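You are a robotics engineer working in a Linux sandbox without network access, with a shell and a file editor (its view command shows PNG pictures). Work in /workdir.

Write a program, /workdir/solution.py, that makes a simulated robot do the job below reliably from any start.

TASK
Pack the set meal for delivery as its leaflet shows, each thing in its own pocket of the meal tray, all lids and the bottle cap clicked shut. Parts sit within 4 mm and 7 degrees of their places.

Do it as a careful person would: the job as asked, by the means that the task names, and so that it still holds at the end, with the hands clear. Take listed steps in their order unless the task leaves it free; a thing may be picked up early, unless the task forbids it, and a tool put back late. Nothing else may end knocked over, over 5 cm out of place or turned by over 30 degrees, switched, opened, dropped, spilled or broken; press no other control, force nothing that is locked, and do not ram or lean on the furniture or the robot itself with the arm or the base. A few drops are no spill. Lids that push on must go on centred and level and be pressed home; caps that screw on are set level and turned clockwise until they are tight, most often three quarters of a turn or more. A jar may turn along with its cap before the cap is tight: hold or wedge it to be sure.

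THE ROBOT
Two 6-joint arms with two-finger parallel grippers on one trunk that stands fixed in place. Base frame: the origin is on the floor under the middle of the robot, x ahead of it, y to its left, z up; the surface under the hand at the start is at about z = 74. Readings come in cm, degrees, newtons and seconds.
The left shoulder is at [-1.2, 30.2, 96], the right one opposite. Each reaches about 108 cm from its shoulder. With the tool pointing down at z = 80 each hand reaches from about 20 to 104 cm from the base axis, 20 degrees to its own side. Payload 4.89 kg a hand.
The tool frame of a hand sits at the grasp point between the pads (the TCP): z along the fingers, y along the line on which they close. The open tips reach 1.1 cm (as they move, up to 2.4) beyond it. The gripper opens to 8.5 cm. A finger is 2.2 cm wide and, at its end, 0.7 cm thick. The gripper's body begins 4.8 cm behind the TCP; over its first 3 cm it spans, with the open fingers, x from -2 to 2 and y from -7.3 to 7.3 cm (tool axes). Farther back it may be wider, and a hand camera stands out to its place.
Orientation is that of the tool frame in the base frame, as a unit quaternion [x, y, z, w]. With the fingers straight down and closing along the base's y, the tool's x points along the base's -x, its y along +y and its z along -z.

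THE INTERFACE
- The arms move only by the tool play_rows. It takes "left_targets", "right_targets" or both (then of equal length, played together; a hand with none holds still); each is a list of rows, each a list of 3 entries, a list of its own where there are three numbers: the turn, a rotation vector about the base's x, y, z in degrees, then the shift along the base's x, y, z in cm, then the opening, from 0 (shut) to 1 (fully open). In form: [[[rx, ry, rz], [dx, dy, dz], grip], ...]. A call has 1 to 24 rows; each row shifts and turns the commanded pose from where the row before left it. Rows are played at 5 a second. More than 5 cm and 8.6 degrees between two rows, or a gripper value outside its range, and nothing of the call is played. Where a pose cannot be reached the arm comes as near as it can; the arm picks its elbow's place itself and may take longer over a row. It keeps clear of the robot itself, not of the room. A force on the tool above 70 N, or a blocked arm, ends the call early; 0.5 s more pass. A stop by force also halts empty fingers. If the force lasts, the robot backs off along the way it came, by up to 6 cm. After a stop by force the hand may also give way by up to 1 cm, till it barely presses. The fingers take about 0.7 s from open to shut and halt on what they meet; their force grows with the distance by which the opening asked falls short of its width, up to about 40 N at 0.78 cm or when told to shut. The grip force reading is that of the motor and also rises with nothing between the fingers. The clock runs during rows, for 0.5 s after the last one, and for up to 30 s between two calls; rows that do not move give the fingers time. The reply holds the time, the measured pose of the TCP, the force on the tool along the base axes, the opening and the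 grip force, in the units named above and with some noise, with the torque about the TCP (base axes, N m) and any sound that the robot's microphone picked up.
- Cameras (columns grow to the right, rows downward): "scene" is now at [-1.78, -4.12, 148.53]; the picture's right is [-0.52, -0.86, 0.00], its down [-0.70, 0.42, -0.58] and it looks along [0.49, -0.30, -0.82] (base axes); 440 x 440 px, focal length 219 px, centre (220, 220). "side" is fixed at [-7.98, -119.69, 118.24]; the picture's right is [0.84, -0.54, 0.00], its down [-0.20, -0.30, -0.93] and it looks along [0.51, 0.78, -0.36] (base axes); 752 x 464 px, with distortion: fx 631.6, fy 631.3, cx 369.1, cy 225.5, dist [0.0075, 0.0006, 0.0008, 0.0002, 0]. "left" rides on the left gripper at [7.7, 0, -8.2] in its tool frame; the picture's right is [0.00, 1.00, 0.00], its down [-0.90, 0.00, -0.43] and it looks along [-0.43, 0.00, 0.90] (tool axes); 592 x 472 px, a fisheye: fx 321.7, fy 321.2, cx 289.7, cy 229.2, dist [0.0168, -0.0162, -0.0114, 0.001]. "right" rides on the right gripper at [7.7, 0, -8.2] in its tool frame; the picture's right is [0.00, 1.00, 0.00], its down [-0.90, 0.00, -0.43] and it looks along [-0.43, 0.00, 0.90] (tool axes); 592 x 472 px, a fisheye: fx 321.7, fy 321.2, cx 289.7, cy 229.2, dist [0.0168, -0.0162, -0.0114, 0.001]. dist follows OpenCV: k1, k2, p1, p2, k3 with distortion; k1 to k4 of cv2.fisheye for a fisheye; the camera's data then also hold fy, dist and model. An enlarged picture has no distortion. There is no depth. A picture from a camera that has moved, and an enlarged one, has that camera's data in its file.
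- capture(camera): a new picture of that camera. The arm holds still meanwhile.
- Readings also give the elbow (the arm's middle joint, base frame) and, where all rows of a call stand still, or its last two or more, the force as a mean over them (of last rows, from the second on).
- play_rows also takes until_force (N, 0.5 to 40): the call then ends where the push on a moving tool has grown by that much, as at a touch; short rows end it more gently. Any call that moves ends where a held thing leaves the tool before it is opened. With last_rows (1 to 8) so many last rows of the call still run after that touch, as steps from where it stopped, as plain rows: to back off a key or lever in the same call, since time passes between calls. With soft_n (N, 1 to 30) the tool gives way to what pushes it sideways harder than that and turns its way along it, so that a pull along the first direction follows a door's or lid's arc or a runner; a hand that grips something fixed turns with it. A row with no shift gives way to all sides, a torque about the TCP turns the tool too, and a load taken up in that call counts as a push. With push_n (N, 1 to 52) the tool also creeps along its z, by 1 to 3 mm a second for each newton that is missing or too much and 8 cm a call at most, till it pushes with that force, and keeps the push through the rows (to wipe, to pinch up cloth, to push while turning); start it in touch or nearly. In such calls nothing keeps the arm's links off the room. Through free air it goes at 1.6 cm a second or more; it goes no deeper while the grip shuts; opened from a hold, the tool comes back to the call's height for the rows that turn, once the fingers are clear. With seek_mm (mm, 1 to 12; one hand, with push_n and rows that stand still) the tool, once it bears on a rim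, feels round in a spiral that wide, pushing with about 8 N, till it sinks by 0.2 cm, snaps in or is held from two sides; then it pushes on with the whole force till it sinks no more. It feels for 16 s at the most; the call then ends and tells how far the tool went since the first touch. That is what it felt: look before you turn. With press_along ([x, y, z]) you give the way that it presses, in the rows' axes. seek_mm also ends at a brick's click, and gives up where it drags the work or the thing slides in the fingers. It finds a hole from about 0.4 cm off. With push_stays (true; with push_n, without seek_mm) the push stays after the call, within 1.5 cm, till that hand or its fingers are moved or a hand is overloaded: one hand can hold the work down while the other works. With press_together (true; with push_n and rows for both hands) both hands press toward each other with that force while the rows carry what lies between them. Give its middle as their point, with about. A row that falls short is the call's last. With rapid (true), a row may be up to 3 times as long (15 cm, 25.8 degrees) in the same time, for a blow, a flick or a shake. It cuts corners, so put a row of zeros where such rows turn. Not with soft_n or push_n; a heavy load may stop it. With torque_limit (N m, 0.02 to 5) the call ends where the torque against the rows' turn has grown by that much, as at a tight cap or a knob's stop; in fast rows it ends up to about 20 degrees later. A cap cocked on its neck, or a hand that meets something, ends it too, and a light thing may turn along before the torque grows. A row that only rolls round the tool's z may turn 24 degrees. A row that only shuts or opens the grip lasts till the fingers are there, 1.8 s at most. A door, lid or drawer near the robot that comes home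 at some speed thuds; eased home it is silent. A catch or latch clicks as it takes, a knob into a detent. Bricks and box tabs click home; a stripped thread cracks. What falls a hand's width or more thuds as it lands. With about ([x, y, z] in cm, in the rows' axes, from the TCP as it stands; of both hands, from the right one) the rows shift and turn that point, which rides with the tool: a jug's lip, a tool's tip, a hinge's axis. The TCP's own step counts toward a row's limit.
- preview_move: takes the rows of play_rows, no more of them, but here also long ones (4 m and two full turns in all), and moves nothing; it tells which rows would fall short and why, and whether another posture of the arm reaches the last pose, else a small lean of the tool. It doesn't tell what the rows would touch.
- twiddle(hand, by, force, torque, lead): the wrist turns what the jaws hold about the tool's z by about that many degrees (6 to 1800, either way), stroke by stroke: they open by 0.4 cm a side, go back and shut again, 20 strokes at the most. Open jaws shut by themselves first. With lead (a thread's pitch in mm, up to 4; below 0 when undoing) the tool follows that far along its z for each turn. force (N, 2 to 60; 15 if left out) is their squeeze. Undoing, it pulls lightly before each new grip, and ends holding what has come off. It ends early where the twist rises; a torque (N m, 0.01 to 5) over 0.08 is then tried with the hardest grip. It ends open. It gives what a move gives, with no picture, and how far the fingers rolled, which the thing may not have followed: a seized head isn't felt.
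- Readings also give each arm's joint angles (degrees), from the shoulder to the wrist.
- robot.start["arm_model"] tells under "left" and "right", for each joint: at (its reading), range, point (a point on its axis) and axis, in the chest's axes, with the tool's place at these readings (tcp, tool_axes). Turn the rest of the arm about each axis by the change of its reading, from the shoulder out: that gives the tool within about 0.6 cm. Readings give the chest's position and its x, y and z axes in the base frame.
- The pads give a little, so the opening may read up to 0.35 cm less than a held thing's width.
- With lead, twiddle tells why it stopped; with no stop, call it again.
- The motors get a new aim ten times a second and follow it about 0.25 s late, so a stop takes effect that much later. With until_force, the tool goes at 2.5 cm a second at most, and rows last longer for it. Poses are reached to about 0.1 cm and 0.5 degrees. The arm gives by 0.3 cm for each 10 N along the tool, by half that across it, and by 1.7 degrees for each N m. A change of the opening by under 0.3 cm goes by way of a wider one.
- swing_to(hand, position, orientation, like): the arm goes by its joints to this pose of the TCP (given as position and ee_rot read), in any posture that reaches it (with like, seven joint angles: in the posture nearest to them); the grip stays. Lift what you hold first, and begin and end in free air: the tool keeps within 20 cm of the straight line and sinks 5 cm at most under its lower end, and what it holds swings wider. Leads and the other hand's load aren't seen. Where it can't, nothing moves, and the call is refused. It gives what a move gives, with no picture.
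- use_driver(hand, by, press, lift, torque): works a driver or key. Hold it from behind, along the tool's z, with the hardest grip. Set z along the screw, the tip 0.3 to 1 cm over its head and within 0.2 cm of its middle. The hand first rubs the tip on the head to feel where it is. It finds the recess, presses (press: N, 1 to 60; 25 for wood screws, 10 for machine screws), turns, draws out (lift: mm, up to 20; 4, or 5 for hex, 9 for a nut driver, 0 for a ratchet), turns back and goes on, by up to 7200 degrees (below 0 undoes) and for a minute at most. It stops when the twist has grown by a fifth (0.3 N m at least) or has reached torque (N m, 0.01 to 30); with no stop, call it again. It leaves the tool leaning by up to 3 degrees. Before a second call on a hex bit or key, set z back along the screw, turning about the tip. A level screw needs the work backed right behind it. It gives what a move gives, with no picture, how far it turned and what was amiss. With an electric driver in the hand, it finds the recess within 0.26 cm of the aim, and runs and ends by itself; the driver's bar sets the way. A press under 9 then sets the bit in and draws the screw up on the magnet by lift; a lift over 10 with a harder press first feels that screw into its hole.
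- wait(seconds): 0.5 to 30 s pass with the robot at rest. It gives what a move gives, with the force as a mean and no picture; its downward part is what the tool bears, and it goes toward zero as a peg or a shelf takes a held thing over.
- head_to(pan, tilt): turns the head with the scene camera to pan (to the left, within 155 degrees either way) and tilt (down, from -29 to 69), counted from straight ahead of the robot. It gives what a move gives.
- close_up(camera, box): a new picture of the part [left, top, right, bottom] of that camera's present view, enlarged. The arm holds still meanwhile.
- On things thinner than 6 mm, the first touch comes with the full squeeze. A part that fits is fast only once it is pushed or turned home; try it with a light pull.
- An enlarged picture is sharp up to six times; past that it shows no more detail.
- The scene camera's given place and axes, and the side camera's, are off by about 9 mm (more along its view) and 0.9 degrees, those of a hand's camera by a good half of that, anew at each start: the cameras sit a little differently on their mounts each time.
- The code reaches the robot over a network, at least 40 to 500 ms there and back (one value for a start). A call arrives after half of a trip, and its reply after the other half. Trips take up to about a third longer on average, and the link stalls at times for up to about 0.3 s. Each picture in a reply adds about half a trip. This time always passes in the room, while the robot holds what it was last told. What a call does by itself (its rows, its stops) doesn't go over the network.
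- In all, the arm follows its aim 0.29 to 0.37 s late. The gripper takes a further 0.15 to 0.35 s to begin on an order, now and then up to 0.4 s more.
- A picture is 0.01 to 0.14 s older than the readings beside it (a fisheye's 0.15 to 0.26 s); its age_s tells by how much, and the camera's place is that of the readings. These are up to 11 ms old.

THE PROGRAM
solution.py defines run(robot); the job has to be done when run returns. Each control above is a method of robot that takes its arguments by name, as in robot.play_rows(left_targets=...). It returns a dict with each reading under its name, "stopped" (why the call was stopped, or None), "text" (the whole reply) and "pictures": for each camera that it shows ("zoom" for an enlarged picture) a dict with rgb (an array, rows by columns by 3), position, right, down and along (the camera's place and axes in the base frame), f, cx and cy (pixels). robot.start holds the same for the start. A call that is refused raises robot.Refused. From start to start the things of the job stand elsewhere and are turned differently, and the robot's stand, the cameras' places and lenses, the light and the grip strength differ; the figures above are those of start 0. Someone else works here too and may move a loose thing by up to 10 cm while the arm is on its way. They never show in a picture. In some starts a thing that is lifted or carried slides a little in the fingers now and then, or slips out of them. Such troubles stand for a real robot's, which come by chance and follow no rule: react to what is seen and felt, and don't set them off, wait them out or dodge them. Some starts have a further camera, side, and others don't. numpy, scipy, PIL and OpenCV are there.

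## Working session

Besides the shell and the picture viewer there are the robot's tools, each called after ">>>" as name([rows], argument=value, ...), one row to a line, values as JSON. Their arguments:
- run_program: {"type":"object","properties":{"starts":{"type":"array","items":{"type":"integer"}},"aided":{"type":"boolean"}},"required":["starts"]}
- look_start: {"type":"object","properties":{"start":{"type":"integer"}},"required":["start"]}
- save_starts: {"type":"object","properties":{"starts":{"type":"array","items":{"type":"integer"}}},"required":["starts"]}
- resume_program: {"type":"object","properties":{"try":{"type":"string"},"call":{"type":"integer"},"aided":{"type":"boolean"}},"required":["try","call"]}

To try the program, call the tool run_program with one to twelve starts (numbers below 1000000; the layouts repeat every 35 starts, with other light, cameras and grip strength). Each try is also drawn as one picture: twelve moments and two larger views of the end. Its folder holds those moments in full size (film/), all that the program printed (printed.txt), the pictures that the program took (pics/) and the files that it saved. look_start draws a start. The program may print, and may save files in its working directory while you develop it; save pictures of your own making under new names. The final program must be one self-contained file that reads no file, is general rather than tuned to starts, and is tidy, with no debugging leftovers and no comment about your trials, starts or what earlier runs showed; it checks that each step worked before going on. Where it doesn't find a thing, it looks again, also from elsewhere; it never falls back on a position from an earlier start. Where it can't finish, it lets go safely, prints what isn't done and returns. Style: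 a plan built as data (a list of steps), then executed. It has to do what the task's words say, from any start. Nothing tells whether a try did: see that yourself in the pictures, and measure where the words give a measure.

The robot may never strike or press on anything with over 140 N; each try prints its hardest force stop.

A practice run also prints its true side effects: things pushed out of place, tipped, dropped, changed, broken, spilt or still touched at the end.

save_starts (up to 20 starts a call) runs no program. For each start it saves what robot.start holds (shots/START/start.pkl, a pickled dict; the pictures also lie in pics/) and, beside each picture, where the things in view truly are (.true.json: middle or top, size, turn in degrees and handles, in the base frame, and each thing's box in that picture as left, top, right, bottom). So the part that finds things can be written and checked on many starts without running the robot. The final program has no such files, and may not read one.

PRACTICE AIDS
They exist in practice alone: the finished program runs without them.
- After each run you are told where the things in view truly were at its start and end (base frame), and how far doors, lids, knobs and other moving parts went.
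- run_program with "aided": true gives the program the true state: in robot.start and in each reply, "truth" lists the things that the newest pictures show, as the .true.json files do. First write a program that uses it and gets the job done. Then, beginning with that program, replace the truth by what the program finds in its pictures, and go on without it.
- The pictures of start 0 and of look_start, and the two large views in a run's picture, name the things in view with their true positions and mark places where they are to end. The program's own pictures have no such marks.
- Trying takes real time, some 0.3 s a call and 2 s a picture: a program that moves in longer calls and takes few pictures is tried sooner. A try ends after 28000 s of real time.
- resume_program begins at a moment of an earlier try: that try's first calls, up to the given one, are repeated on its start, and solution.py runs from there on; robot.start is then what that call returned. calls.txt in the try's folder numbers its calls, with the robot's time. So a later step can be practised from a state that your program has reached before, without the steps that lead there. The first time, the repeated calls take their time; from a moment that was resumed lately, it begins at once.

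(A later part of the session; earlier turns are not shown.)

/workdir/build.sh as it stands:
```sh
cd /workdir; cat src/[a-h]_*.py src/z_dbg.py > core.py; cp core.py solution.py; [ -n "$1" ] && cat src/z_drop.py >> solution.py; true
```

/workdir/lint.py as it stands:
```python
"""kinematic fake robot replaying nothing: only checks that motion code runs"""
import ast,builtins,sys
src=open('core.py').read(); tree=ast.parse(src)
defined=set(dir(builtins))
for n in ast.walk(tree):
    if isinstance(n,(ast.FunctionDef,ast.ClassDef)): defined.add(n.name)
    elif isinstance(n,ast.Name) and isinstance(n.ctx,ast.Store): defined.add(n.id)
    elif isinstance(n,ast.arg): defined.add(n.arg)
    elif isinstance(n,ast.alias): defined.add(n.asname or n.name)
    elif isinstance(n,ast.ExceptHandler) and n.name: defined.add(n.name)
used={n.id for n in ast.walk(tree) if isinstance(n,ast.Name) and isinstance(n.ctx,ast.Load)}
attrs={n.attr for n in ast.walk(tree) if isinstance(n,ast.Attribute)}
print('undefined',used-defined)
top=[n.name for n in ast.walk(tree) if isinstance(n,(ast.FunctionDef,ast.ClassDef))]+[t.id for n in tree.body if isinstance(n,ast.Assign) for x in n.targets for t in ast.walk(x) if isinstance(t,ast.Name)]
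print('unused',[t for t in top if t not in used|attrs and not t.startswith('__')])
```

```bash
cd /workdir && cat src/e_arm.py src/f_room.py src/g_plan.py src/z_dbg.py src/z_drop.py
```

```text
# ---------------------------------------------------------------- the arms

ROW_SHIFT, ROW_TURN, MOST_ROWS = 4.4, 8.0, 24
STILL = (np.zeros(3), np.zeros(3))


@dataclass
class Load:
    """A thing in the hand: its pose in the tool frame, and its width between the pads."""
    kind: Kind
    pose: Pose
    span: float


class Link:
    """The robot, its newest readings and the clicks heard so far."""

    def __init__(self, robot):
        self.robot, self.reading, self.clicks = robot, robot.start, 0

    def call(self, control, **arguments):
        try:
            self.reading = getattr(self.robot, control)(**arguments)
        except self.robot.Refused as refusal:
            raise Trouble(f"{control} was refused: {refusal}") from refusal
        self.clicks += any(word in str(self.reading.get("heard")) for word in ("snap", "click"))
        odd(self.reading, arguments)  #dbg
        return self.reading


class Arm:
    """One arm: what it can reach, and its moves."""

    def __init__(self, link, hand):
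        self.link, self.hand = link, hand
        self.mount, self.cast, self.calibrated = np.zeros(6), np.zeros(2), False
        self.bias = np.zeros(3)  # added to its readings, so that both arms agree on where things are
        self.opening, self.load = FULL_OPENING, None
        self.course = np.zeros(2)  # the way it last went over the table, as a vector no longer than 1
        start = link.robot.start
        self.first_view = View(start, hand, self.pose)
        model = start["arm_model"][hand]
        points, axes = np.array(model["point"]) + start["chest position"], np.array(model["axis"])
        across = axes[1]
        self.base = lift3(points[0, :2], points[1, 2])
        self.upper, self.fore = (length(np.cross(points[b] - points[a], across)) for a, b in ((1, 3), (3, 4)))
        self.wrist_step = abs((points[6] - points[5]) @ axes[5])
        self.tool_length = abs((np.add(model["tcp"], start["chest position"]) - points[5]) @ axes[6])
        self.offset = (points[5] - self.base) @ across

    @property
    def pose(self):
        reading = self.link.reading
        return Pose(self.bias + reading[self.hand + "_position"],
                    Rotation.from_quat(reading[self.hand + "_ee_rot"]).as_matrix())

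    @property
    def width(self):
        return self.link.reading[self.hand + "_opening"]

    @property
    def force(self):
        reading = self.link.reading
        return np.array(reading.get(self.hand + "_mean force", reading[self.hand + "_wrist_force"]), float)

    def posture(self, pose):
        """For tool poses: the room left to the ends of reach, the last and first joints' angles, and the joints' places."""
        along, ahead_axis = pose.axes[..., 2], pose.axes[..., 0]
        wrist = pose.place - self.tool_length * along
        radius = np.maximum(length(wrist[..., :2] - self.base[:2]), abs(self.offset) + 0.01)
        swing = bearing(wrist - self.base) - np.degrees(np.arcsin(self.offset / radius))
        out, across = lift3(heading(swing), 0.0), lift3(heading(swing + 90), 0.0)
        step = np.cross(along, across)
        step /= length(step)[..., None]
        bend = wrist - self.wrist_step * step
        ahead, up = ((bend - self.base) * out).sum(-1), bend[..., 2] - self.base[2]
        span = np.hypot(ahead, up)
        spare = np.minimum(self.upper + self.fore - 0.3 - span, np.minimum(span - 17.0, ahead - 6.0))
        roll = np.degrees(np.arctan2((np.cross(ahead_axis, step) * along).sum(-1), -(step * ahead_axis).sum(-1)))
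        rise = np.arctan2(up, ahead) + np.arccos(
            np.clip((self.upper ** 2 + span ** 2 - self.fore ** 2) / (2 * self.upper * span), -1, 1))
        elbow = self.base + self.upper * (out * np.cos(rise)[..., None] + np.multiply.outer(np.sin(rise), (0, 0, 1)))
        return spare, roll, swing, np.stack([elbow, bend - self.offset * across, bend, wrist], -2)

    def body(self, poses, opening, load):
        """The hand, the load and the arm at these tool poses, as points with their radii."""
        points, radii = hand_shape(round(opening, 1))
        if load:
            corners = load.pose.carry(load.kind.corners())
            points, radii = np.vstack([points, corners]), np.r_[radii, np.zeros(len(corners))]
        points = poses.place[..., None, :] + points @ poses.axes.swapaxes(-1, -2)
        return np.concatenate([points, ARM_BLEND @ self.posture(poses)[3]], -2), np.r_[radii, np.full(len(ARM_BLEND), 6.0)]

    def reaches(self, pose):
        spare, roll = self.posture(pose)[:2]
        return bool(spare > 0 and abs(roll) < 172)

    def within_reach(self, pose):
        """The pose, drawn toward the middle of the arm's range as far as it takes to reach it."""
        offset = lift3(pose.place[..., :2] - self.base[:2], 0.0)
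        way = offset * (np.sign(58.0 - length(offset)) / length(offset))[..., None]
        for _ in range(20):
            spare = self.posture(pose)[0]
            if np.all(spare > 0):
                break
            pose = pose.shifted(way * np.where(spare > 0, 0, np.minimum(0.1 - spare, 4.0))[..., None])
        return pose

    def polar(self, pose):
        """Radius and bearing from the arm's base, the yaw that does not wind the wrist past its stop, and the lean."""
        offset, swing = pose.place[:2] - self.base[:2], self.posture(pose)[2]
        return np.array([length(offset), bearing(offset), swing + wrap(pose.yaw - swing), pose.lean])

    def strides(self, goal, stride):
        """How many rows the way to a pose takes."""
        a, b = self.polar(self.pose), self.polar(goal)
        way = np.hypot(max(a[0], b[0]) * np.radians(b[1] - a[1]), b[0] - a[0])
        return int(np.ceil(max(way / stride, length(b[2:] - a[2:]) / 7.5, 1)))

    def arcs(self, goal, stride, bends):
        """Level ways to a pose round the arm's base, one for each (bow, swerve) by which it is bent aside."""
        start, share = self.pose, np.linspace(0, 1, self.strides(goal, stride) + 1)
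        radius, angle, yaw, lean = np.linspace(self.polar(start), self.polar(goal), len(share)).T
        aside = np.multiply.outer(bends @ np.sin(np.pi * np.outer((1, 2), share)),
                                  heading(bearing(goal.place - start.place) + 90))
        offset = radius[:, None] * heading(angle) + aside
        return Pose.of(lift3(self.base[:2] + offset, goal.place[2]), yaw + bearing(offset) - angle, lean)

    def rows_through(self, poses, stride=ROW_SHIFT):
        rows, last = [], self.pose
        for pose in poses:
            shift = pose.place - last.place
            turn = Rotation.from_matrix(pose.axes @ last.axes.T).as_rotvec(degrees=True)
            count = int(np.ceil(max(length(shift) / stride, length(turn) / ROW_TURN, 1)))
            rows += [(turn / count, shift / count)] * count
            last = pose
        return rows

    def play(self, rows, **options):
        """Plays (turn, shift) rows with the present grip; returns why they were cut short, or None."""
        grip = min(self.opening / FULL_OPENING, 1.0)
        rows = [[np.round(turn, 4).tolist(), np.round(shift, 4).tolist(), grip] for turn, shift in rows]
        for first in range(0, len(rows), MOST_ROWS):
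            before = self.pose.place[:2]
            reply = self.link.call("play_rows", **{self.hand + "_targets": rows[first:first + MOST_ROWS]}, **options)
            shift = self.pose.place[:2] - before
            self.course = shift / max(length(shift), 5.0)
            if self.load and (self.width < self.load.span - 0.6 or "left the tool" in str(reply["stopped"])):
                name, self.load = self.load.kind.name, None
                raise Trouble(f"the {name} slipped out of the fingers")
            if reply["stopped"]:
                return reply["stopped"]
        return None

    def follow(self, poses, stride=ROW_SHIFT, rest=1):
        """Moves through free air and comes to rest."""
        stopped = self.play(self.rows_through(poses, stride) + [STILL] * rest)
        if stopped or length(self.pose.place - poses[-1].place) > 1.5:
            raise Trouble(f"the {self.hand} arm did not get through ({stopped})")

    def settle(self, goal, tolerance):
        """Moves straight to a pose nearby, and again until the joints' coarse steps leave it within the tolerance."""
        for _ in range(5):
            pose = self.pose
            turned = np.abs(Rotation.from_matrix(goal.axes @ pose.axes.T).as_rotvec(degrees=True)).max() > 0.32
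            if not turned and (np.abs(goal.place - pose.place) < (tolerance, tolerance, 0.11)).all():
                return
            self.follow([goal if turned else Pose(goal.place, pose.axes)], 2.0, 0)

    def feel(self, goal, force, stride):
        """Goes straight to a pose, or until something pushes back; says whether it did."""
        return bool(self.play(self.rows_through([goal], stride), until_force=force))

    def lower(self, z, force, stride):
        return self.feel(self.pose.at_height(z), force, stride)

    def set_opening(self, opening):
        self.opening = opening
        self.play([STILL])

    def look(self):
        reply = self.link.robot.capture(camera=self.hand)
        picture = reply["pictures"][self.hand]
        picture["position"] = self.bias + picture["position"]
        keep(self, reply)  #dbg
        return View(reply, self.hand, self.pose, self.width, self.mount, self.cast)


# ---------------------------------------------------------------- the table and what stands on it

WORK_RADIUS = 60.0  # the meal's things are looked for within this distance of the tray
TALLEST = 26.0  # what cannot be seen through is taken to be this tall
PASS_ASIDE, PASS_ABOVE = 2.3, 1.2  # the gaps kept on the way


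def convex_depth(cells):
    """Signed distance, in cells, from the border of their convex hull; positive inside."""
    hull = np.zeros(cells.shape, np.uint8)
    cv2.fillConvexPoly(hull, cv2.convexHull(np.argwhere(cells)[:, ::-1].astype(np.int32)), 1)
    return ndimage.distance_transform_edt(hull) - ndimage.distance_transform_edt(1 - hull)


class Room:
    """The tray, the meal's things, the table's outline, and the heights of all that does not belong to the meal."""

    def __init__(self, tray):
        self.tray, self.loose, self.done, self.ignored = tray, [], [], []
        self.grid = Grid(tray.xy.copy(), 76.0, 1.0)
        self.depth = -tray.gap(self.grid.xy)
        self.set_heights(np.where(self.depth > -4, 0.0, TALLEST))

    def seat(self, step):
        """The thing of this step as it sits when packed."""
        kind, foot = KINDS[step.kind], TABLE + POCKET_FLOOR
        if step.onto:
            foot += KINDS[step.onto].height - kind.sink
        return Thing(kind, *self.tray.pocket(step.onto or step.kind), foot)

    @property
    def packed(self):
        return [self.seat(step) for step in self.done]

    def without(self, thing):
        """The same room, less whatever stands just where this thing does."""
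        room = copy(self)
        room.ignored = self.ignored + [thing.xy]
        return room

    def set_heights(self, heights):
        """Specks among the heights may be shadows: they are passed over on the way, but forbid no grasp."""
        self.heights = heights
        heights = heights * (ndimage.binary_dilation(heights > 3, iterations=2) | ndimage.binary_opening(heights, np.ones((4, 4))))
        solid = (np.arange(TALLEST + 14)[:, None, None] <= heights) & (heights > 0)
        self.distances = ndimage.distance_transform_edt(~solid) - ndimage.distance_transform_edt(solid) + solid - 0.5

    def trace_table(self, views):
        """Finds how far inside the table's edge each cell lies."""
        bare = ndimage.binary_opening(bare_share(views, self.grid, 0.45) > 0.3, np.ones((2, 2)))
        labels, _ = ndimage.label(ndimage.binary_dilation(bare, iterations=2))
        table = bare & np.isin(labels, labels[bare & (self.tray.gap(self.grid.xy) < 8)])
        for thing in [self.tray] + self.loose:
            table |= thing.gap(self.grid.xy) < 0
        self.depth = convex_depth(table)

    def carve(self, views, bases):
        """Space is free where a view looks through it at the bare table, the tray or one of the meal's things."""
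        free = np.zeros((int(TALLEST), self.grid.size, self.grid.size), bool)
        for view in views:
            clear = bare_table(view)
            for thing in [self.tray] + self.loose + self.packed:
                clear |= view.silhouette(thing.hull(1.0))
            clear = cv2.erode(clear.astype(np.uint8), np.ones((5, 5)))
            for z, level in enumerate(free, 1):
                values, seen = view.read(view.plane(self.grid, TABLE + z)[0], clear)
                level |= seen & (values > 0)
        heights = np.cumprod(~free, 0).sum(0) * (self.depth > 3)
        near = self.depth > -12
        for base in bases:
            near |= length(self.grid.xy - base[:2]) < 50
        self.set_heights(np.where(convex_depth(near) > 0, heights, TALLEST))

    @property
    def solids(self):
        return [thing for thing in [self.tray] + self.loose + self.packed
                if all(length(thing.xy - xy) > 0.01 for xy in self.ignored)]

    def distance(self, points):
        """How far points are from everything but the table's top."""
        cells = np.moveaxis((points - lift3(self.grid.xy[0, 0], TABLE))[..., ::-1], -1, 0)
        distance = ndimage.map_coordinates(self.distances, cells, order=1, mode="nearest")
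        for thing in self.solids:
            aside, above = thing.gap(points[..., :2]), points[..., 2] - thing.top
            distance = np.minimum(distance, np.where((aside > 0) & (above > 0), np.hypot(aside, above), np.maximum(aside, above)))
        return distance

    def clearance(self, arm, poses, opening, load=None):
        """For each tool pose, the least gap left by the hand, the arm and the load."""
        points, radii = arm.body(poses, opening, load)
        over_table = points[..., 2] - TABLE + np.where(radii > 0, 0.0, 1.0)
        return (np.minimum(self.distance(points), over_table) - radii).min(-1)

    def passing_heights(self, arm, poses):
        """For each tool pose, the least height at which the hand, the arm and the load pass over everything."""
        points, radii = arm.body(poses, max(arm.opening, arm.width), arm.load)
        skyline, rise = TABLE + self.heights.astype(np.float32), -np.inf
        for thing in self.solids:
            skyline = np.maximum(skyline, (thing.gap(self.grid.xy) < 0.4) * np.float32(thing.top))
        for radius in np.unique(radii):
            reach, part = radius + PASS_ASIDE, points[..., radii == radius, :]
            widened = cv2.dilate(skyline, (length(Grid(np.zeros(2), reach, 1.0).xy) <= reach).astype(np.uint8))
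            rise = np.maximum(rise, (widened[self.grid.index(part[..., :2])] + radius - part[..., 2]).max(-1))
        return poses.place[..., 2] + rise + PASS_ABOVE


# ---------------------------------------------------------------- choosing grasps and ways
< truncated lines 298-346 >
...oses[able], opening)
        costs[able] = (np.where(gap > -0.1, 5 * np.maximum(1 - gap / roomy, 0) ** 2, np.inf)
                       + 0.4 * np.maximum(2.0 - spare[able], 0) + 0.002 * np.abs(roll[able]))
    return costs


def best_release(room, arm, load, seat):
    """The best pose in which to set a load on a seat, and its cost."""
    seats, tool = symmetries(seat), load.pose.inverse()
    costs = stance_costs(room.without(seat), arm, [pose @ tool for pose in seats], load.span + 2 * RELEASE_GAP,
                         PLACE_RISE, 0.9 if seat.foot == TABLE else 0.25)
    return seats[costs.argmin()], costs.min()


def grasp_shapes(kind, rough):
    """The (turn, lean, along, cost) of grasps, the plainest first; rough ones will do for moving a thing nearer."""
    reach = kind.length / 2 - 1.6
    turns = [0, 90] if 0 < kind.width and kind.length < 7 else [0]
    alongs = [0.0] if kind.length < 7 else [0.0, -0.3 * reach, 0.3 * reach]
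    if rough and kind.width:
        turns += [sign * skew for skew in (12, 24, 36) for sign in (-1, 1)]
        alongs += [share * reach for share in (-1, -0.65, 0.65, 1)]
    shapes = [(turn, lean, along, (0.06 if lean > 0 else -0.09) * lean + 0.5 * abs(along) + 0.15 * abs(wrap(turn, 90)))
              for turn in turns for lean in LEANS for along in alongs if rough or lean <= 30]
    return sorted(shapes, key=lambda shape: shape[3])


def best_grasp(room, arms, thing, seat=None):
    """The best grasp of a thing that also lets the same hand set it on the seat, if one is given."""
    best, kind, room = None, thing.kind, room.without(thing)
    for turn, lean, along, plainness in grasp_shapes(kind, seat is None):
        if best and best.cost < plainness + 0.5:
            break
        pose, span, skew = grasp_pose(kind, turn, lean, along), kind.span(turn), np.radians(abs(wrap(turn, 90)))
        across = span / np.cos(skew) + 3.0 * np.tan(skew)
        picks = [stand @ pose for stand in symmetries(thing)]
        for arm in arms:
            if seat and not arm.calibrated:
                continue
            cost = plainness + 0.01 * length(thing.xy - arm.base[:2]) + (0 if arm.calibrated else 3)
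            options = []
            for gap, extra in ((0.7, 0.0), (0.4, 0.8)) if arm.calibrated else ((1.2, 0.0),):
                opening = min(across + 2 * gap, FULL_OPENING)
                costs = stance_costs(room, arm, picks, opening, look_rise(kind), 0.9) + extra
                if opening > across + 0.7:
                    options.append((costs.min(), opening, costs.argmin()))
            pick_cost, opening, index = min(options, default=(np.inf, 0, 0))
            cost += pick_cost
            if seat and cost < np.inf:
                cost += best_release(room, arm, Load(kind, pose.inverse(), span), seat)[1]
            if cost < (best.cost if best else np.inf):
                best = Grasp(arm, thing, thing.pose.inverse() @ picks[index], span, opening, cost)
    return best


def best_slide(room, arms, thing):
    """How to draw a flat thing over the table till it can be gripped: an arm, its pose on the thing's top, and the shift."""
    room, kind, presses = room.without(thing), thing.kind, []
    alongs = (0, -0.33, 0.33) if kind.width else (0,)
    for yaw, lean, along in product(range(0, 360, 10), (30, 42, 54), alongs):
        pose = Pose.of((0, 0, 0), yaw, lean)
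        spot = thing.xy + along * kind.length * heading(thing.yaw) + 0.2 * (kind.width or kind.length) * heading(yaw)
        presses.append(pose.shifted(lift3(spot, thing.top) - pose.carry(np.array([-1.1, 0, tip_reach(0)]))))
    shifts = lift3(Grid(np.zeros(2), 14, 2.0).xy.reshape(-1, 2), 0.0) if kind.height < 4 else []
    for shift in sorted(shifts, key=length):
        way = np.outer((0, 0.25, 0.5, 0.75, 1), shift)
        if room.distance(thing.hull() + way[1:, None]).min() < 0.8:
            continue
        for arm in arms:
            costs = sum(stance_costs(room, arm, [pose.shifted(step) for pose in presses], 0.0, 2.5, 0.9) for step in way[::2])
            if costs.min() < np.inf and best_grasp(room, arms, replace(thing, xy=thing.xy + 0.85 * shift[:2])):
                return arm, presses[costs.argmin()], shift
    raise OutOfReach(f"the {kind.name} is out of reach")


def rescue_grasp(room, arms, kind, pose):
    """The best grasp of a thing that leans or lies in this pose: the arm, the tool's pose, the span and the opening."""
    best = (np.inf, None)
    for turn in [0, 90] if 0 < kind.width and kind.length < 7 else [0]:
        span, tools, costs = kind.span(turn), [], []
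        for lean in (0, 15, -15, 30, -30) + (52, 60, 68) * bool(kind.sides):
            held = grasp_pose(kind, turn, lean, 0.0)
            for spin in range(0, 360, 180 if kind.width else 10):
                tool = pose @ Pose(np.zeros(3), turn3("z", spin)) @ held
                roll = np.degrees(np.arcsin(abs(tool.axes[2, 1])))
                if roll < 35 and -42 < tool.lean < 64:
                    for rise in (0.0, 0.25, 0.5) + (1.0,) * (kind.height > 3):
                        tools.append(tool.raised(rise))
                        costs.append(0.02 * abs(lean) + 0.03 * abs(tool.lean) + 0.08 * roll + 6 * rise / kind.height)
        for arm in [arm for arm in arms if arm.calibrated and tools]:
            for gap, extra in ((0.9, 0.0), (0.5, 1.0)):
                total = stance_costs(room, arm, tools, span + 2 * gap, 5.0, 0.25) + costs + extra
                if total.min() < best[0]:
                    best = (total.min(), (arm, tools[total.argmin()], span, span + 2 * gap))
    if not best[1]:
        raise Trouble(f"the {kind.name} has fallen where it cannot be gripped")
    return best[1]


def stopovers(room, arm, load, origin, seat):
    """Free places on the table where the arm can leave its load, those on the way from origin to seat first."""
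    kind = load.kind
    spots = room.grid.xy[::2, ::2][room.depth[::2, ::2] > 5]
    spots = spots[room.distance(lift3(spots, TABLE + 0.5)) > (kind.width or kind.length) / 2 + 2.5]
    for xy in spots[np.argsort(length(spots - origin) + length(spots - seat.xy))][:260]:
        for yaw in range(0, 180, 30 if kind.width else 180):
            stop = Thing(kind, xy, float(yaw), TABLE)
            rim = stop.hull()
            free = room.distance(rim).min() > 2.5 and room.depth[room.grid.index(rim[:, :2])].min() > 3
            if free and best_release(room, arm, load, stop)[1] < 2.0:
                yield stop


def route(room, arm, goal):
    """Poses that lead over all that is on the way to the goal. A load goes slowly, over the table and as low as it can."""
    start, load = arm.pose, arm.load
    far = length(goal.place[:2] - start.place[:2])
    bows, swerves = ((0, 0.1, -0.1, 0.2, -0.2, 0.33, -0.33), (0, 0.12, -0.12)) if load else ((0, 0.15, -0.15), (0,))
    ways = arm.arcs(goal, 2.0 if load else 3.5, min(far, 50) * np.array([(bow, swerve) for bow in bows for swerve in swerves]))
    if load:
        heights = np.maximum(*(end.place[2] - 0.7 * length(ways.place[..., :2] - end.place[:2]) for end in (start, goal)))
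    else:
        heights = max(start.place[2], goal.place[2], CRUISE * (far > 10))
    for _ in range(3):
        passing = room.passing_heights(arm, arm.within_reach(ways.at_height(heights)))
        heights = np.maximum(heights, ndimage.maximum_filter1d(passing, 3))
    ways = arm.within_reach(ways.at_height(ndimage.grey_closing(heights, (1, 4), mode="nearest")))
    heights, tolls = ways.place[..., 2], 1.0
    if load:
        xy = ways.place[..., :2]
        tolls = (1 + 0.6 * (heights - heights.min()) + np.clip(3 - room.tray.gap(xy), 0, 3)
                 + 3 * np.clip(5 - room.depth[room.grid.index(xy)], 0, 8))
    steps = length(np.diff(ways.place, axis=1, prepend=ways.place[:, :1]))
    way = ways[(steps * tolls).sum(1).argmin()]
    up, down = ([arm.within_reach(end.at_height(z)) for z in np.arange(end.place[2] + 2, top - 1, 2 if load else 4)]
                for end, top in ((start, way.place[0, 2]), (goal, way.place[-1, 2])))
    return up + list(way) + down[::-1] + [goal]


import pickle, time
np.set_printoptions(precision=2, suppress=True, linewidth=200)
LOG, SHOTS, STATE = [], [], {}
NM = {'kimchi cup':'kimchi','pickled radish cup':'radish','spinach cup':'spinach','braised bean cup':'beans','carrot salad cup':'carrot','rice tub':'rice','rolled omelette tub':'omelette','foil rice roll':'roll','yoghurt drink':'yoghurt','soy sauce bottle':'soy','seaweed packet':'seaweed','cutlery box':'cutlery','round lid':'cup lid'}
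def note(*a):
    LOG.append(' '.join(str(round(x, 2)) if isinstance(x, float) else str(x) for x in a))
def odd(r, arguments):
    STATE['calls'] = STATE.get('calls', 0) + 1
    extra = [l[:260] for l in r['text'].split('\n') if l.strip() and not l.startswith(('left_', 'right_', 'chest', 'head', 'time_s', 'truth')) and 'joints allow a turn' not in l]
    extra = [l for l in extra if not l.startswith('stopped in')]
    if extra or (r['stopped'] and 'as much as was asked' not in r['stopped']): note('     >', r['time_s'], (r['stopped'] or '').replace('the force on the tool changed by as much as was asked', 'touch').split('; the commanded')[0], extra)
def keep(arm, reply):
    picture = reply['pictures'][arm.hand]
    SHOTS.append(dict(hand=arm.hand, pic={k: v for k, v in picture.items() if k != 'rgb'}, jpg=cv2.imencode('.jpg', picture['rgb'], [cv2.IMWRITE_JPEG_QUALITY, 97, cv2.IMWRITE_JPEG_SAMPLING_FACTOR, cv2.IMWRITE_JPEG_SAMPLING_FACTOR_444])[1],
                      place=arm.pose.place, axes=arm.pose.axes, width=arm.width, mount=arm.mount, cast=arm.cast, tags=[], truth=reply.get('truth'), t=arm.link.reading['time_s']))
def plain(t): return dict(kind=t.kind.name, xy=t.xy.copy(), yaw=t.yaw, foot=t.foot, score=t.score)
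def tag_held(view, kind, pose, firm, score, slid, better):
    T = view.tool.inverse()
    d = lambda p, q: np.r_[(T @ q).place - (T @ p).place, Rotation.from_matrix((T @ q).axes @ (T @ p).axes.T).as_rotvec(degrees=True)]
    note('  held #%d' % (len(SHOTS) - 1), d(pose, firm), round(score, 2), 'slid', d(pose, slid), round(better, 2), 'w', view.opening, 'SLID' * (better > SLID_GAIN * score + 0.02))
    if not SHOTS: return
    SHOTS[-1]['tags'].append(('held', kind.name, (pose.place, pose.axes), (firm.place, firm.axes), (slid.place, slid.axes)))
    for t in SHOTS[-1]['truth'] or []:
        if NM.get(t['name']) == kind.name and length(np.array(t['centre']) - pose.place) < 6:
            note('      truth held', (np.array(t['centre']) - pose.carry(np.array([0, 0, kind.height / 2]))) @ view.tool.axes, 'tilt', t['tilt'])
def tag(what, *a):
    n = len(SHOTS) - 1
    SHOTS[-1]['tags'].append((what, plain(a[0]), plain(a[1])))
    more = ''
    for t in SHOTS[-1]['truth'] or []:
        if length(np.array(t['centre'][:2]) - a[1].xy) < 1.5 and NM.get(t['name']) == a[1].kind.name:
            more = '| truth %s %s tilt %s z %s' % (np.array(t['centre'][:2]) - a[1].xy, round(wrap(t['yaw'] - a[1].yaw, 90), 1) if a[1].kind.width else '', t['tilt'], t['foot_top_z'][0])
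    note(' ', what, '#%d' % n, a[1].xy, a[1].xy - a[0].xy, round(a[1].yaw - a[0].yaw, 2), 'fit', round(a[1].score, 2), more)
def tag_fallen(kind, n, centre, known, fits, lying, match):
    P = lambda p: (p.place, p.axes)
    if not SHOTS: return
    SHOTS[-1]['tags'].append(('fallen', kind.name, n, centre, [plain(t) for t in known], [(a, b, P(p)) for a, b, p in fits], lying and P(lying), match))
    tilt = lambda p: round(float(np.degrees(np.arccos(np.clip(p.axes[2, 2], -1, 1)))))
    mid = lambda p: p.carry(np.array([0, 0, kind.height / 2]))
    note('  fallen #%d' % (len(SHOTS) - 1), kind.name, 'about', centre, [(round(float(a / max(b, 1e-6)), 2), round(b, 2), mid(p).round(1).tolist(), tilt(p)) for a, b, p in fits[:2]], lying and ('lying', round(match, 2), mid(lying).round(1).tolist(), tilt(lying)))
    for s in SHOTS[-n:]:
        T = [t for t in s['truth'] or [] if NM.get(t['name']) == kind.name and length(np.array(t['centre'][:2]) - centre) < 20 and all(length(k.xy - t['centre'][:2]) > 1 for k in known if k.kind is kind)]
        if T: note('      truth', [(t['centre'], t['tilt'], t['yaw']) for t in T]); break
def felt(what, arm, goal):
    r = arm.link.reading
    note('  ' + what, (arm.pose.place - goal.place), 'yaw %.2f' % wrap(arm.pose.yaw - goal.yaw), 'F', arm.force, 'T', r[arm.hand + '_wrist_torque'], 'clicks', arm.link.clicks)
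def dump_room(packer):
    r = packer.room
    STATE['room'] = dict(tray=(r.tray.xy, r.tray.yaw), centre=r.grid.centre, heights=r.heights, depth=r.depth, loose=[plain(t) for t in r.loose], n=len(SHOTS),
                         mounts={a.hand: a.mount for a in packer.arms}, casts={a.hand: a.cast for a in packer.arms}, cal={a.hand: a.calibrated for a in packer.arms})
_run = run
def run(robot):
    t0 = time.time(); c0 = time.process_time()
    try:
        _run(robot)
    except Exception:
        import traceback; note(traceback.format_exc()); print(traceback.format_exc()[-600:])
    finally:
        note('real %.0f s cpu %.0f s, %d pictures, %d calls' % (time.time() - t0, time.process_time() - c0, len(SHOTS), STATE.get('calls', 0)))
        open('log.txt', 'w').write('\n'.join(LOG) + '\n')
        pickle.dump(dict(shots=SHOTS, **STATE), open('shots.pkl', 'wb'))
        print(LOG[-1], 'troubles', sum(l.startswith('!!') for l in LOG))


# practice only: lets things fall on purpose, to exercise the recovery
import os, random as _random
_follow, _aim = Arm.follow, Packer.aim
DROP = dict(rng=None, seen=set(), now=None, chance=0.4)
def aim(self, arm, step, nudge):
    if DROP['rng'] is None: DROP['rng'] = _random.Random(int(1000 * abs(self.room.tray.xy.sum())))
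    if step not in DROP['seen']:
        DROP['seen'].add(step)
        if DROP['rng'].random() < CHANCE.get(step.kind, CHANCE['']): DROP['now'] = self.room
    return _aim(self, arm, step, nudge)
def follow(self, poses, stride=ROW_SHIFT, rest=1):
    room = DROP['now']
    if not (room and self.load): return _follow(self, poses, stride, rest)
    DROP['now'] = None
    near = [k for k, p in enumerate(poses) if room.tray.gap(p.place[:2]) < 2.5 and k > 1] or [len(poses) - 1]
    k = max(DROP['rng'].choice(near) - 2, 0)
    rows = self.rows_through(poses[:k + 6], stride); n = len(self.rows_through(poses[:k + 1], stride))
    g = min((self.load.span + 2.0) / 8.5, 1)
    rows = [[np.round(t, 4).tolist(), np.round(s, 4).tolist(), 0 if i < n else g] for i, (t, s) in enumerate(rows)]
    before = self.pose.place[:2]
    while rows:
        m = len(rows) % 24 or 24
        self.link.call('play_rows', **{self.hand + '_targets': rows[:m]}); rows = rows[m:]
    shift = self.pose.place[:2] - before; self.course = shift / max(length(shift), 5.0)
    name, self.load, self.opening = self.load.kind.name, None, self.width
    raise Trouble('DROP ' + name)
CHANCE = {'': 0.35}
Arm.follow, Packer.aim = follow, aim
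```

```bash
cd /workdir && sed -n 1,62p src/g_plan.py; cat an.sh lg.sh fl.sh sh.py t_show.py ed.py
```

```text
# ---------------------------------------------------------------- choosing grasps and ways

HIGH = TABLE + 30.0  # the TCP's height for looking round and for waiting
LEANS = (0, 8, -8, 15, -15, 22, -22, 30, 40, 48)
RELEASE_GAP = 0.25  # between each pad and the thing when it is let go
PLACE_RISE = 4.0
CRUISE = TABLE + 10.7  # on long ways an empty hand stays above the tallest loose thing, wherever that stands


@dataclass
class Grasp:
    arm: Arm
    thing: Thing
    pose: Pose  # of the tool, in the thing's frame
    span: float
    opening: float
    cost: float

    @property
    def rise(self):
        return look_rise(self.thing.kind)


def look_rise(kind):
    """How far above its grasp the hand stops to measure a thing."""
    return max(kind.height - kind.hold + 2.0, 4.0, 0.3 * kind.length)


def grasp_pose(kind, turn, lean, along):
    """The tool's pose in a thing's frame, with the pads centred on its axis or `along` from its middle."""
    pose, tip = Pose.of((0, 0, 0), turn, lean), tip_reach(kind.span(turn))
    pad = pose.carry(box_points((-1.1, 0, tip - 3.7), (1.1, 0, tip), 0.1))
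    heights = pad[:, 2] - pad[:, 2].min() + kind.hold
    touching = (heights >= kind.widest[0]) & (heights <= kind.widest[1])
    return pose.shifted(lift3((along, 0) - pad[touching, :2].mean(0), kind.hold - pad[:, 2].min()))


def symmetries(thing):
    """The thing's pose in each of the turns that leave it the same."""
    return [replace(thing, yaw=thing.yaw + turn).pose for turn in range(0, 360, 180 if thing.kind.width else 10)]


def stance_costs(room, arm, poses, opening, rise, roomy):
    """How awkward it is to bring the hand straight down into each of these poses; infinite where it cannot be done."""
    poses = Pose.stack(poses)
    (low, roll), (high, _) = (arm.posture(poses.raised(z))[:2] for z in (0, rise))
    spare, costs = np.minimum(low, high), np.full(len(low), np.inf)
    able = (spare > 0.15) & (np.abs(roll) < 169)
    if able.any():
        gap = room.clearance(arm, poses[able], opening)
        costs[able] = (np.where(gap > -0.1, 5 * np.maximum(1 - gap / roomy, 0) ** 2, np.inf)
                       + 0.4 * np.maximum(2.0 - spare[able], 0) + 0.002 * np.abs(roll[able]))
    return costs


def best_release(room, arm, load, seat):
    """The best pose in which to set a load on a seat, and its cost."""
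    seats, tool = symmetries(seat), load.pose.inverse()
    costs = stance_costs(room.without(seat), arm, [pose @ tool for pose in seats], load.span + 2 * RELEASE_GAP,
                         PLACE_RISE, 0.9 if seat.foot == TABLE else 0.25)
# anomalies of a batch
for r in runs/$1_start*; do echo "## $r"; awk '
/^==/{step=$2" "$3" "$4" "$5; n=0; head=$0; if ($0~/RELAY|slide/) print substr($0,1,110)}
/^  hover/{n++; if(n==2) print "  again:",substr(head,1,100)}
/^  sought/{print "  ",step,substr($0,1,60)}
/^!!/{print substr($0,1,120)}
/SLID/{print "  ",step,substr($0,3,12),substr($0,index($0,"slid"))}
/^  pick|^  placed/{f=$0; sub(/.*fit /,"",f); if (f+0<0.3) print "  weak",step,substr($0,1,70)}
' $r/log.txt; done
# usage: lg.sh run_folder  -> compact log
grep -v "stopped in row.*as much as was asked" runs/$1/log.txt | cut -c1-${2:-170}
grep -E '^!!.*\]|fallen #|rescue|^      truth \[|tray sought|^  tray \[ ?-?([1-9]|0\.[5-9])|^  tray \[[^]]* -?([1-9]|0\.[5-9])[0-9.]* *\]' runs/$1/log.txt | sed 's/ T \[.*//; s/about \[[^]]*\] //' | cut -c1-${2:-190}
"""load shots of a run; helpers"""
import pickle, numpy as np, cv2, sys
from core import *
def load(run):
    return pickle.load(open(f'runs/{run}/shots.pkl','rb'))
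def mk(s, mount=None, cast=None):
    pic=dict(s['pic']); pic['rgb']=cv2.imdecode(s['jpg'],1)
    return View({'pictures':{s['hand']:pic}}, s['hand'], Pose(s['place'],s['axes']), s['width'], s['mount'] if mount is None else mount, s['cast'] if cast is None else cast)
def thing(d): return Thing(KINDS[d['kind']], d['xy'], d['yaw'], d['foot'], d['score'])
def crop(v, pts, size=420, pad=14, draw=(), box=None):
    px=v.project(pts); lo=px.min(0)-pad; hi=px.max(0)+pad
    lo=np.maximum(lo,0); hi=np.minimum(hi,[591,471])
    if box is not None: lo,hi=np.array(box[:2],float),np.array(box[2:],float)
    if np.isscalar(size): size=(size,size)
    k=min(size[0]/(hi-lo)[0], size[1]/(hi-lo)[1]); c=(lo+hi)/2
    M=np.array([[k,0,size[0]/2-k*c[0]],[0,k,size[1]/2-k*c[1]]])
    im=cv2.warpAffine(np.ascontiguousarray(v.picture['rgb']),M,tuple(size),flags=cv2.INTER_CUBIC)
    for p,col in draw:
        for q in v.project(p)*k+M[:,2]:
            if np.all(np.abs(q)<5000): cv2.circle(im,tuple(np.round(q*16).astype(int)),14,col,-1,cv2.LINE_AA,4)
    return im
def ringpts(kind,pose,step=0.4):
    return np.vstack([pose.carry(lift3(outline(r.length,r.width,r.corner,step)[0],r.z)) for r in kind.rings])
def sheet(ims,cols,path,labels=None):
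    for i,im in enumerate(ims):
        if labels: cv2.putText(im,str(labels[i]),(4,14),0,0.45,(255,255,0),1)
    while len(ims)%cols: ims.append(np.zeros_like(ims[0]))
    cv2.imwrite(path,np.vstack([np.hstack(ims[i:i+cols]) for i in range(0,len(ims),cols)])[...,::-1])
import sys; from sh import *
d=load(sys.argv[1]); idx=[int(i) for i in sys.argv[2].split(',')]; cols=int(sys.argv[3]) if len(sys.argv)>3 else 2
k=float(sys.argv[4]) if len(sys.argv)>4 else 1
ims=[cv2.resize(cv2.imdecode(d['shots'][i]['jpg'],1),None,fx=k,fy=k,interpolation=cv2.INTER_AREA) for i in idx]
sheet(ims,cols,'/tmp/a.png',idx)
for i in idx:
    s=d['shots'][i]; print(i,s['hand'],s['t'],s['place'],[ (t['name'],t['centre'],t['tilt'],t['yaw']) for t in s['truth'] or [] if len(sys.argv)>5 and sys.argv[5] in t['name']])
def sub(path, old, new, count=1):
    s=open(path).read()
    assert old in s, (path, old[:60])
    open(path,'w').write(s.replace(old,new,count))
def between(path, a, b, new):
    s=open(path).read()
    i=s.index(a); j=s.index(b,i) if b else len(s)
    open(path,'w').write(s[:i]+new+s[j:])
```

View /workdir/start0/pics/000_scene.png

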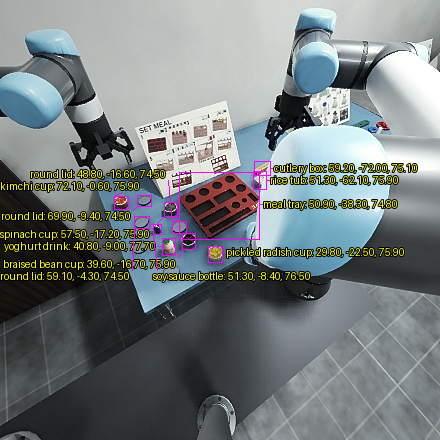

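```bash
cd /workdir && sh build.sh && python lint.py && cp -r src old/src_020
```

```text
undefined set()
unused []
```

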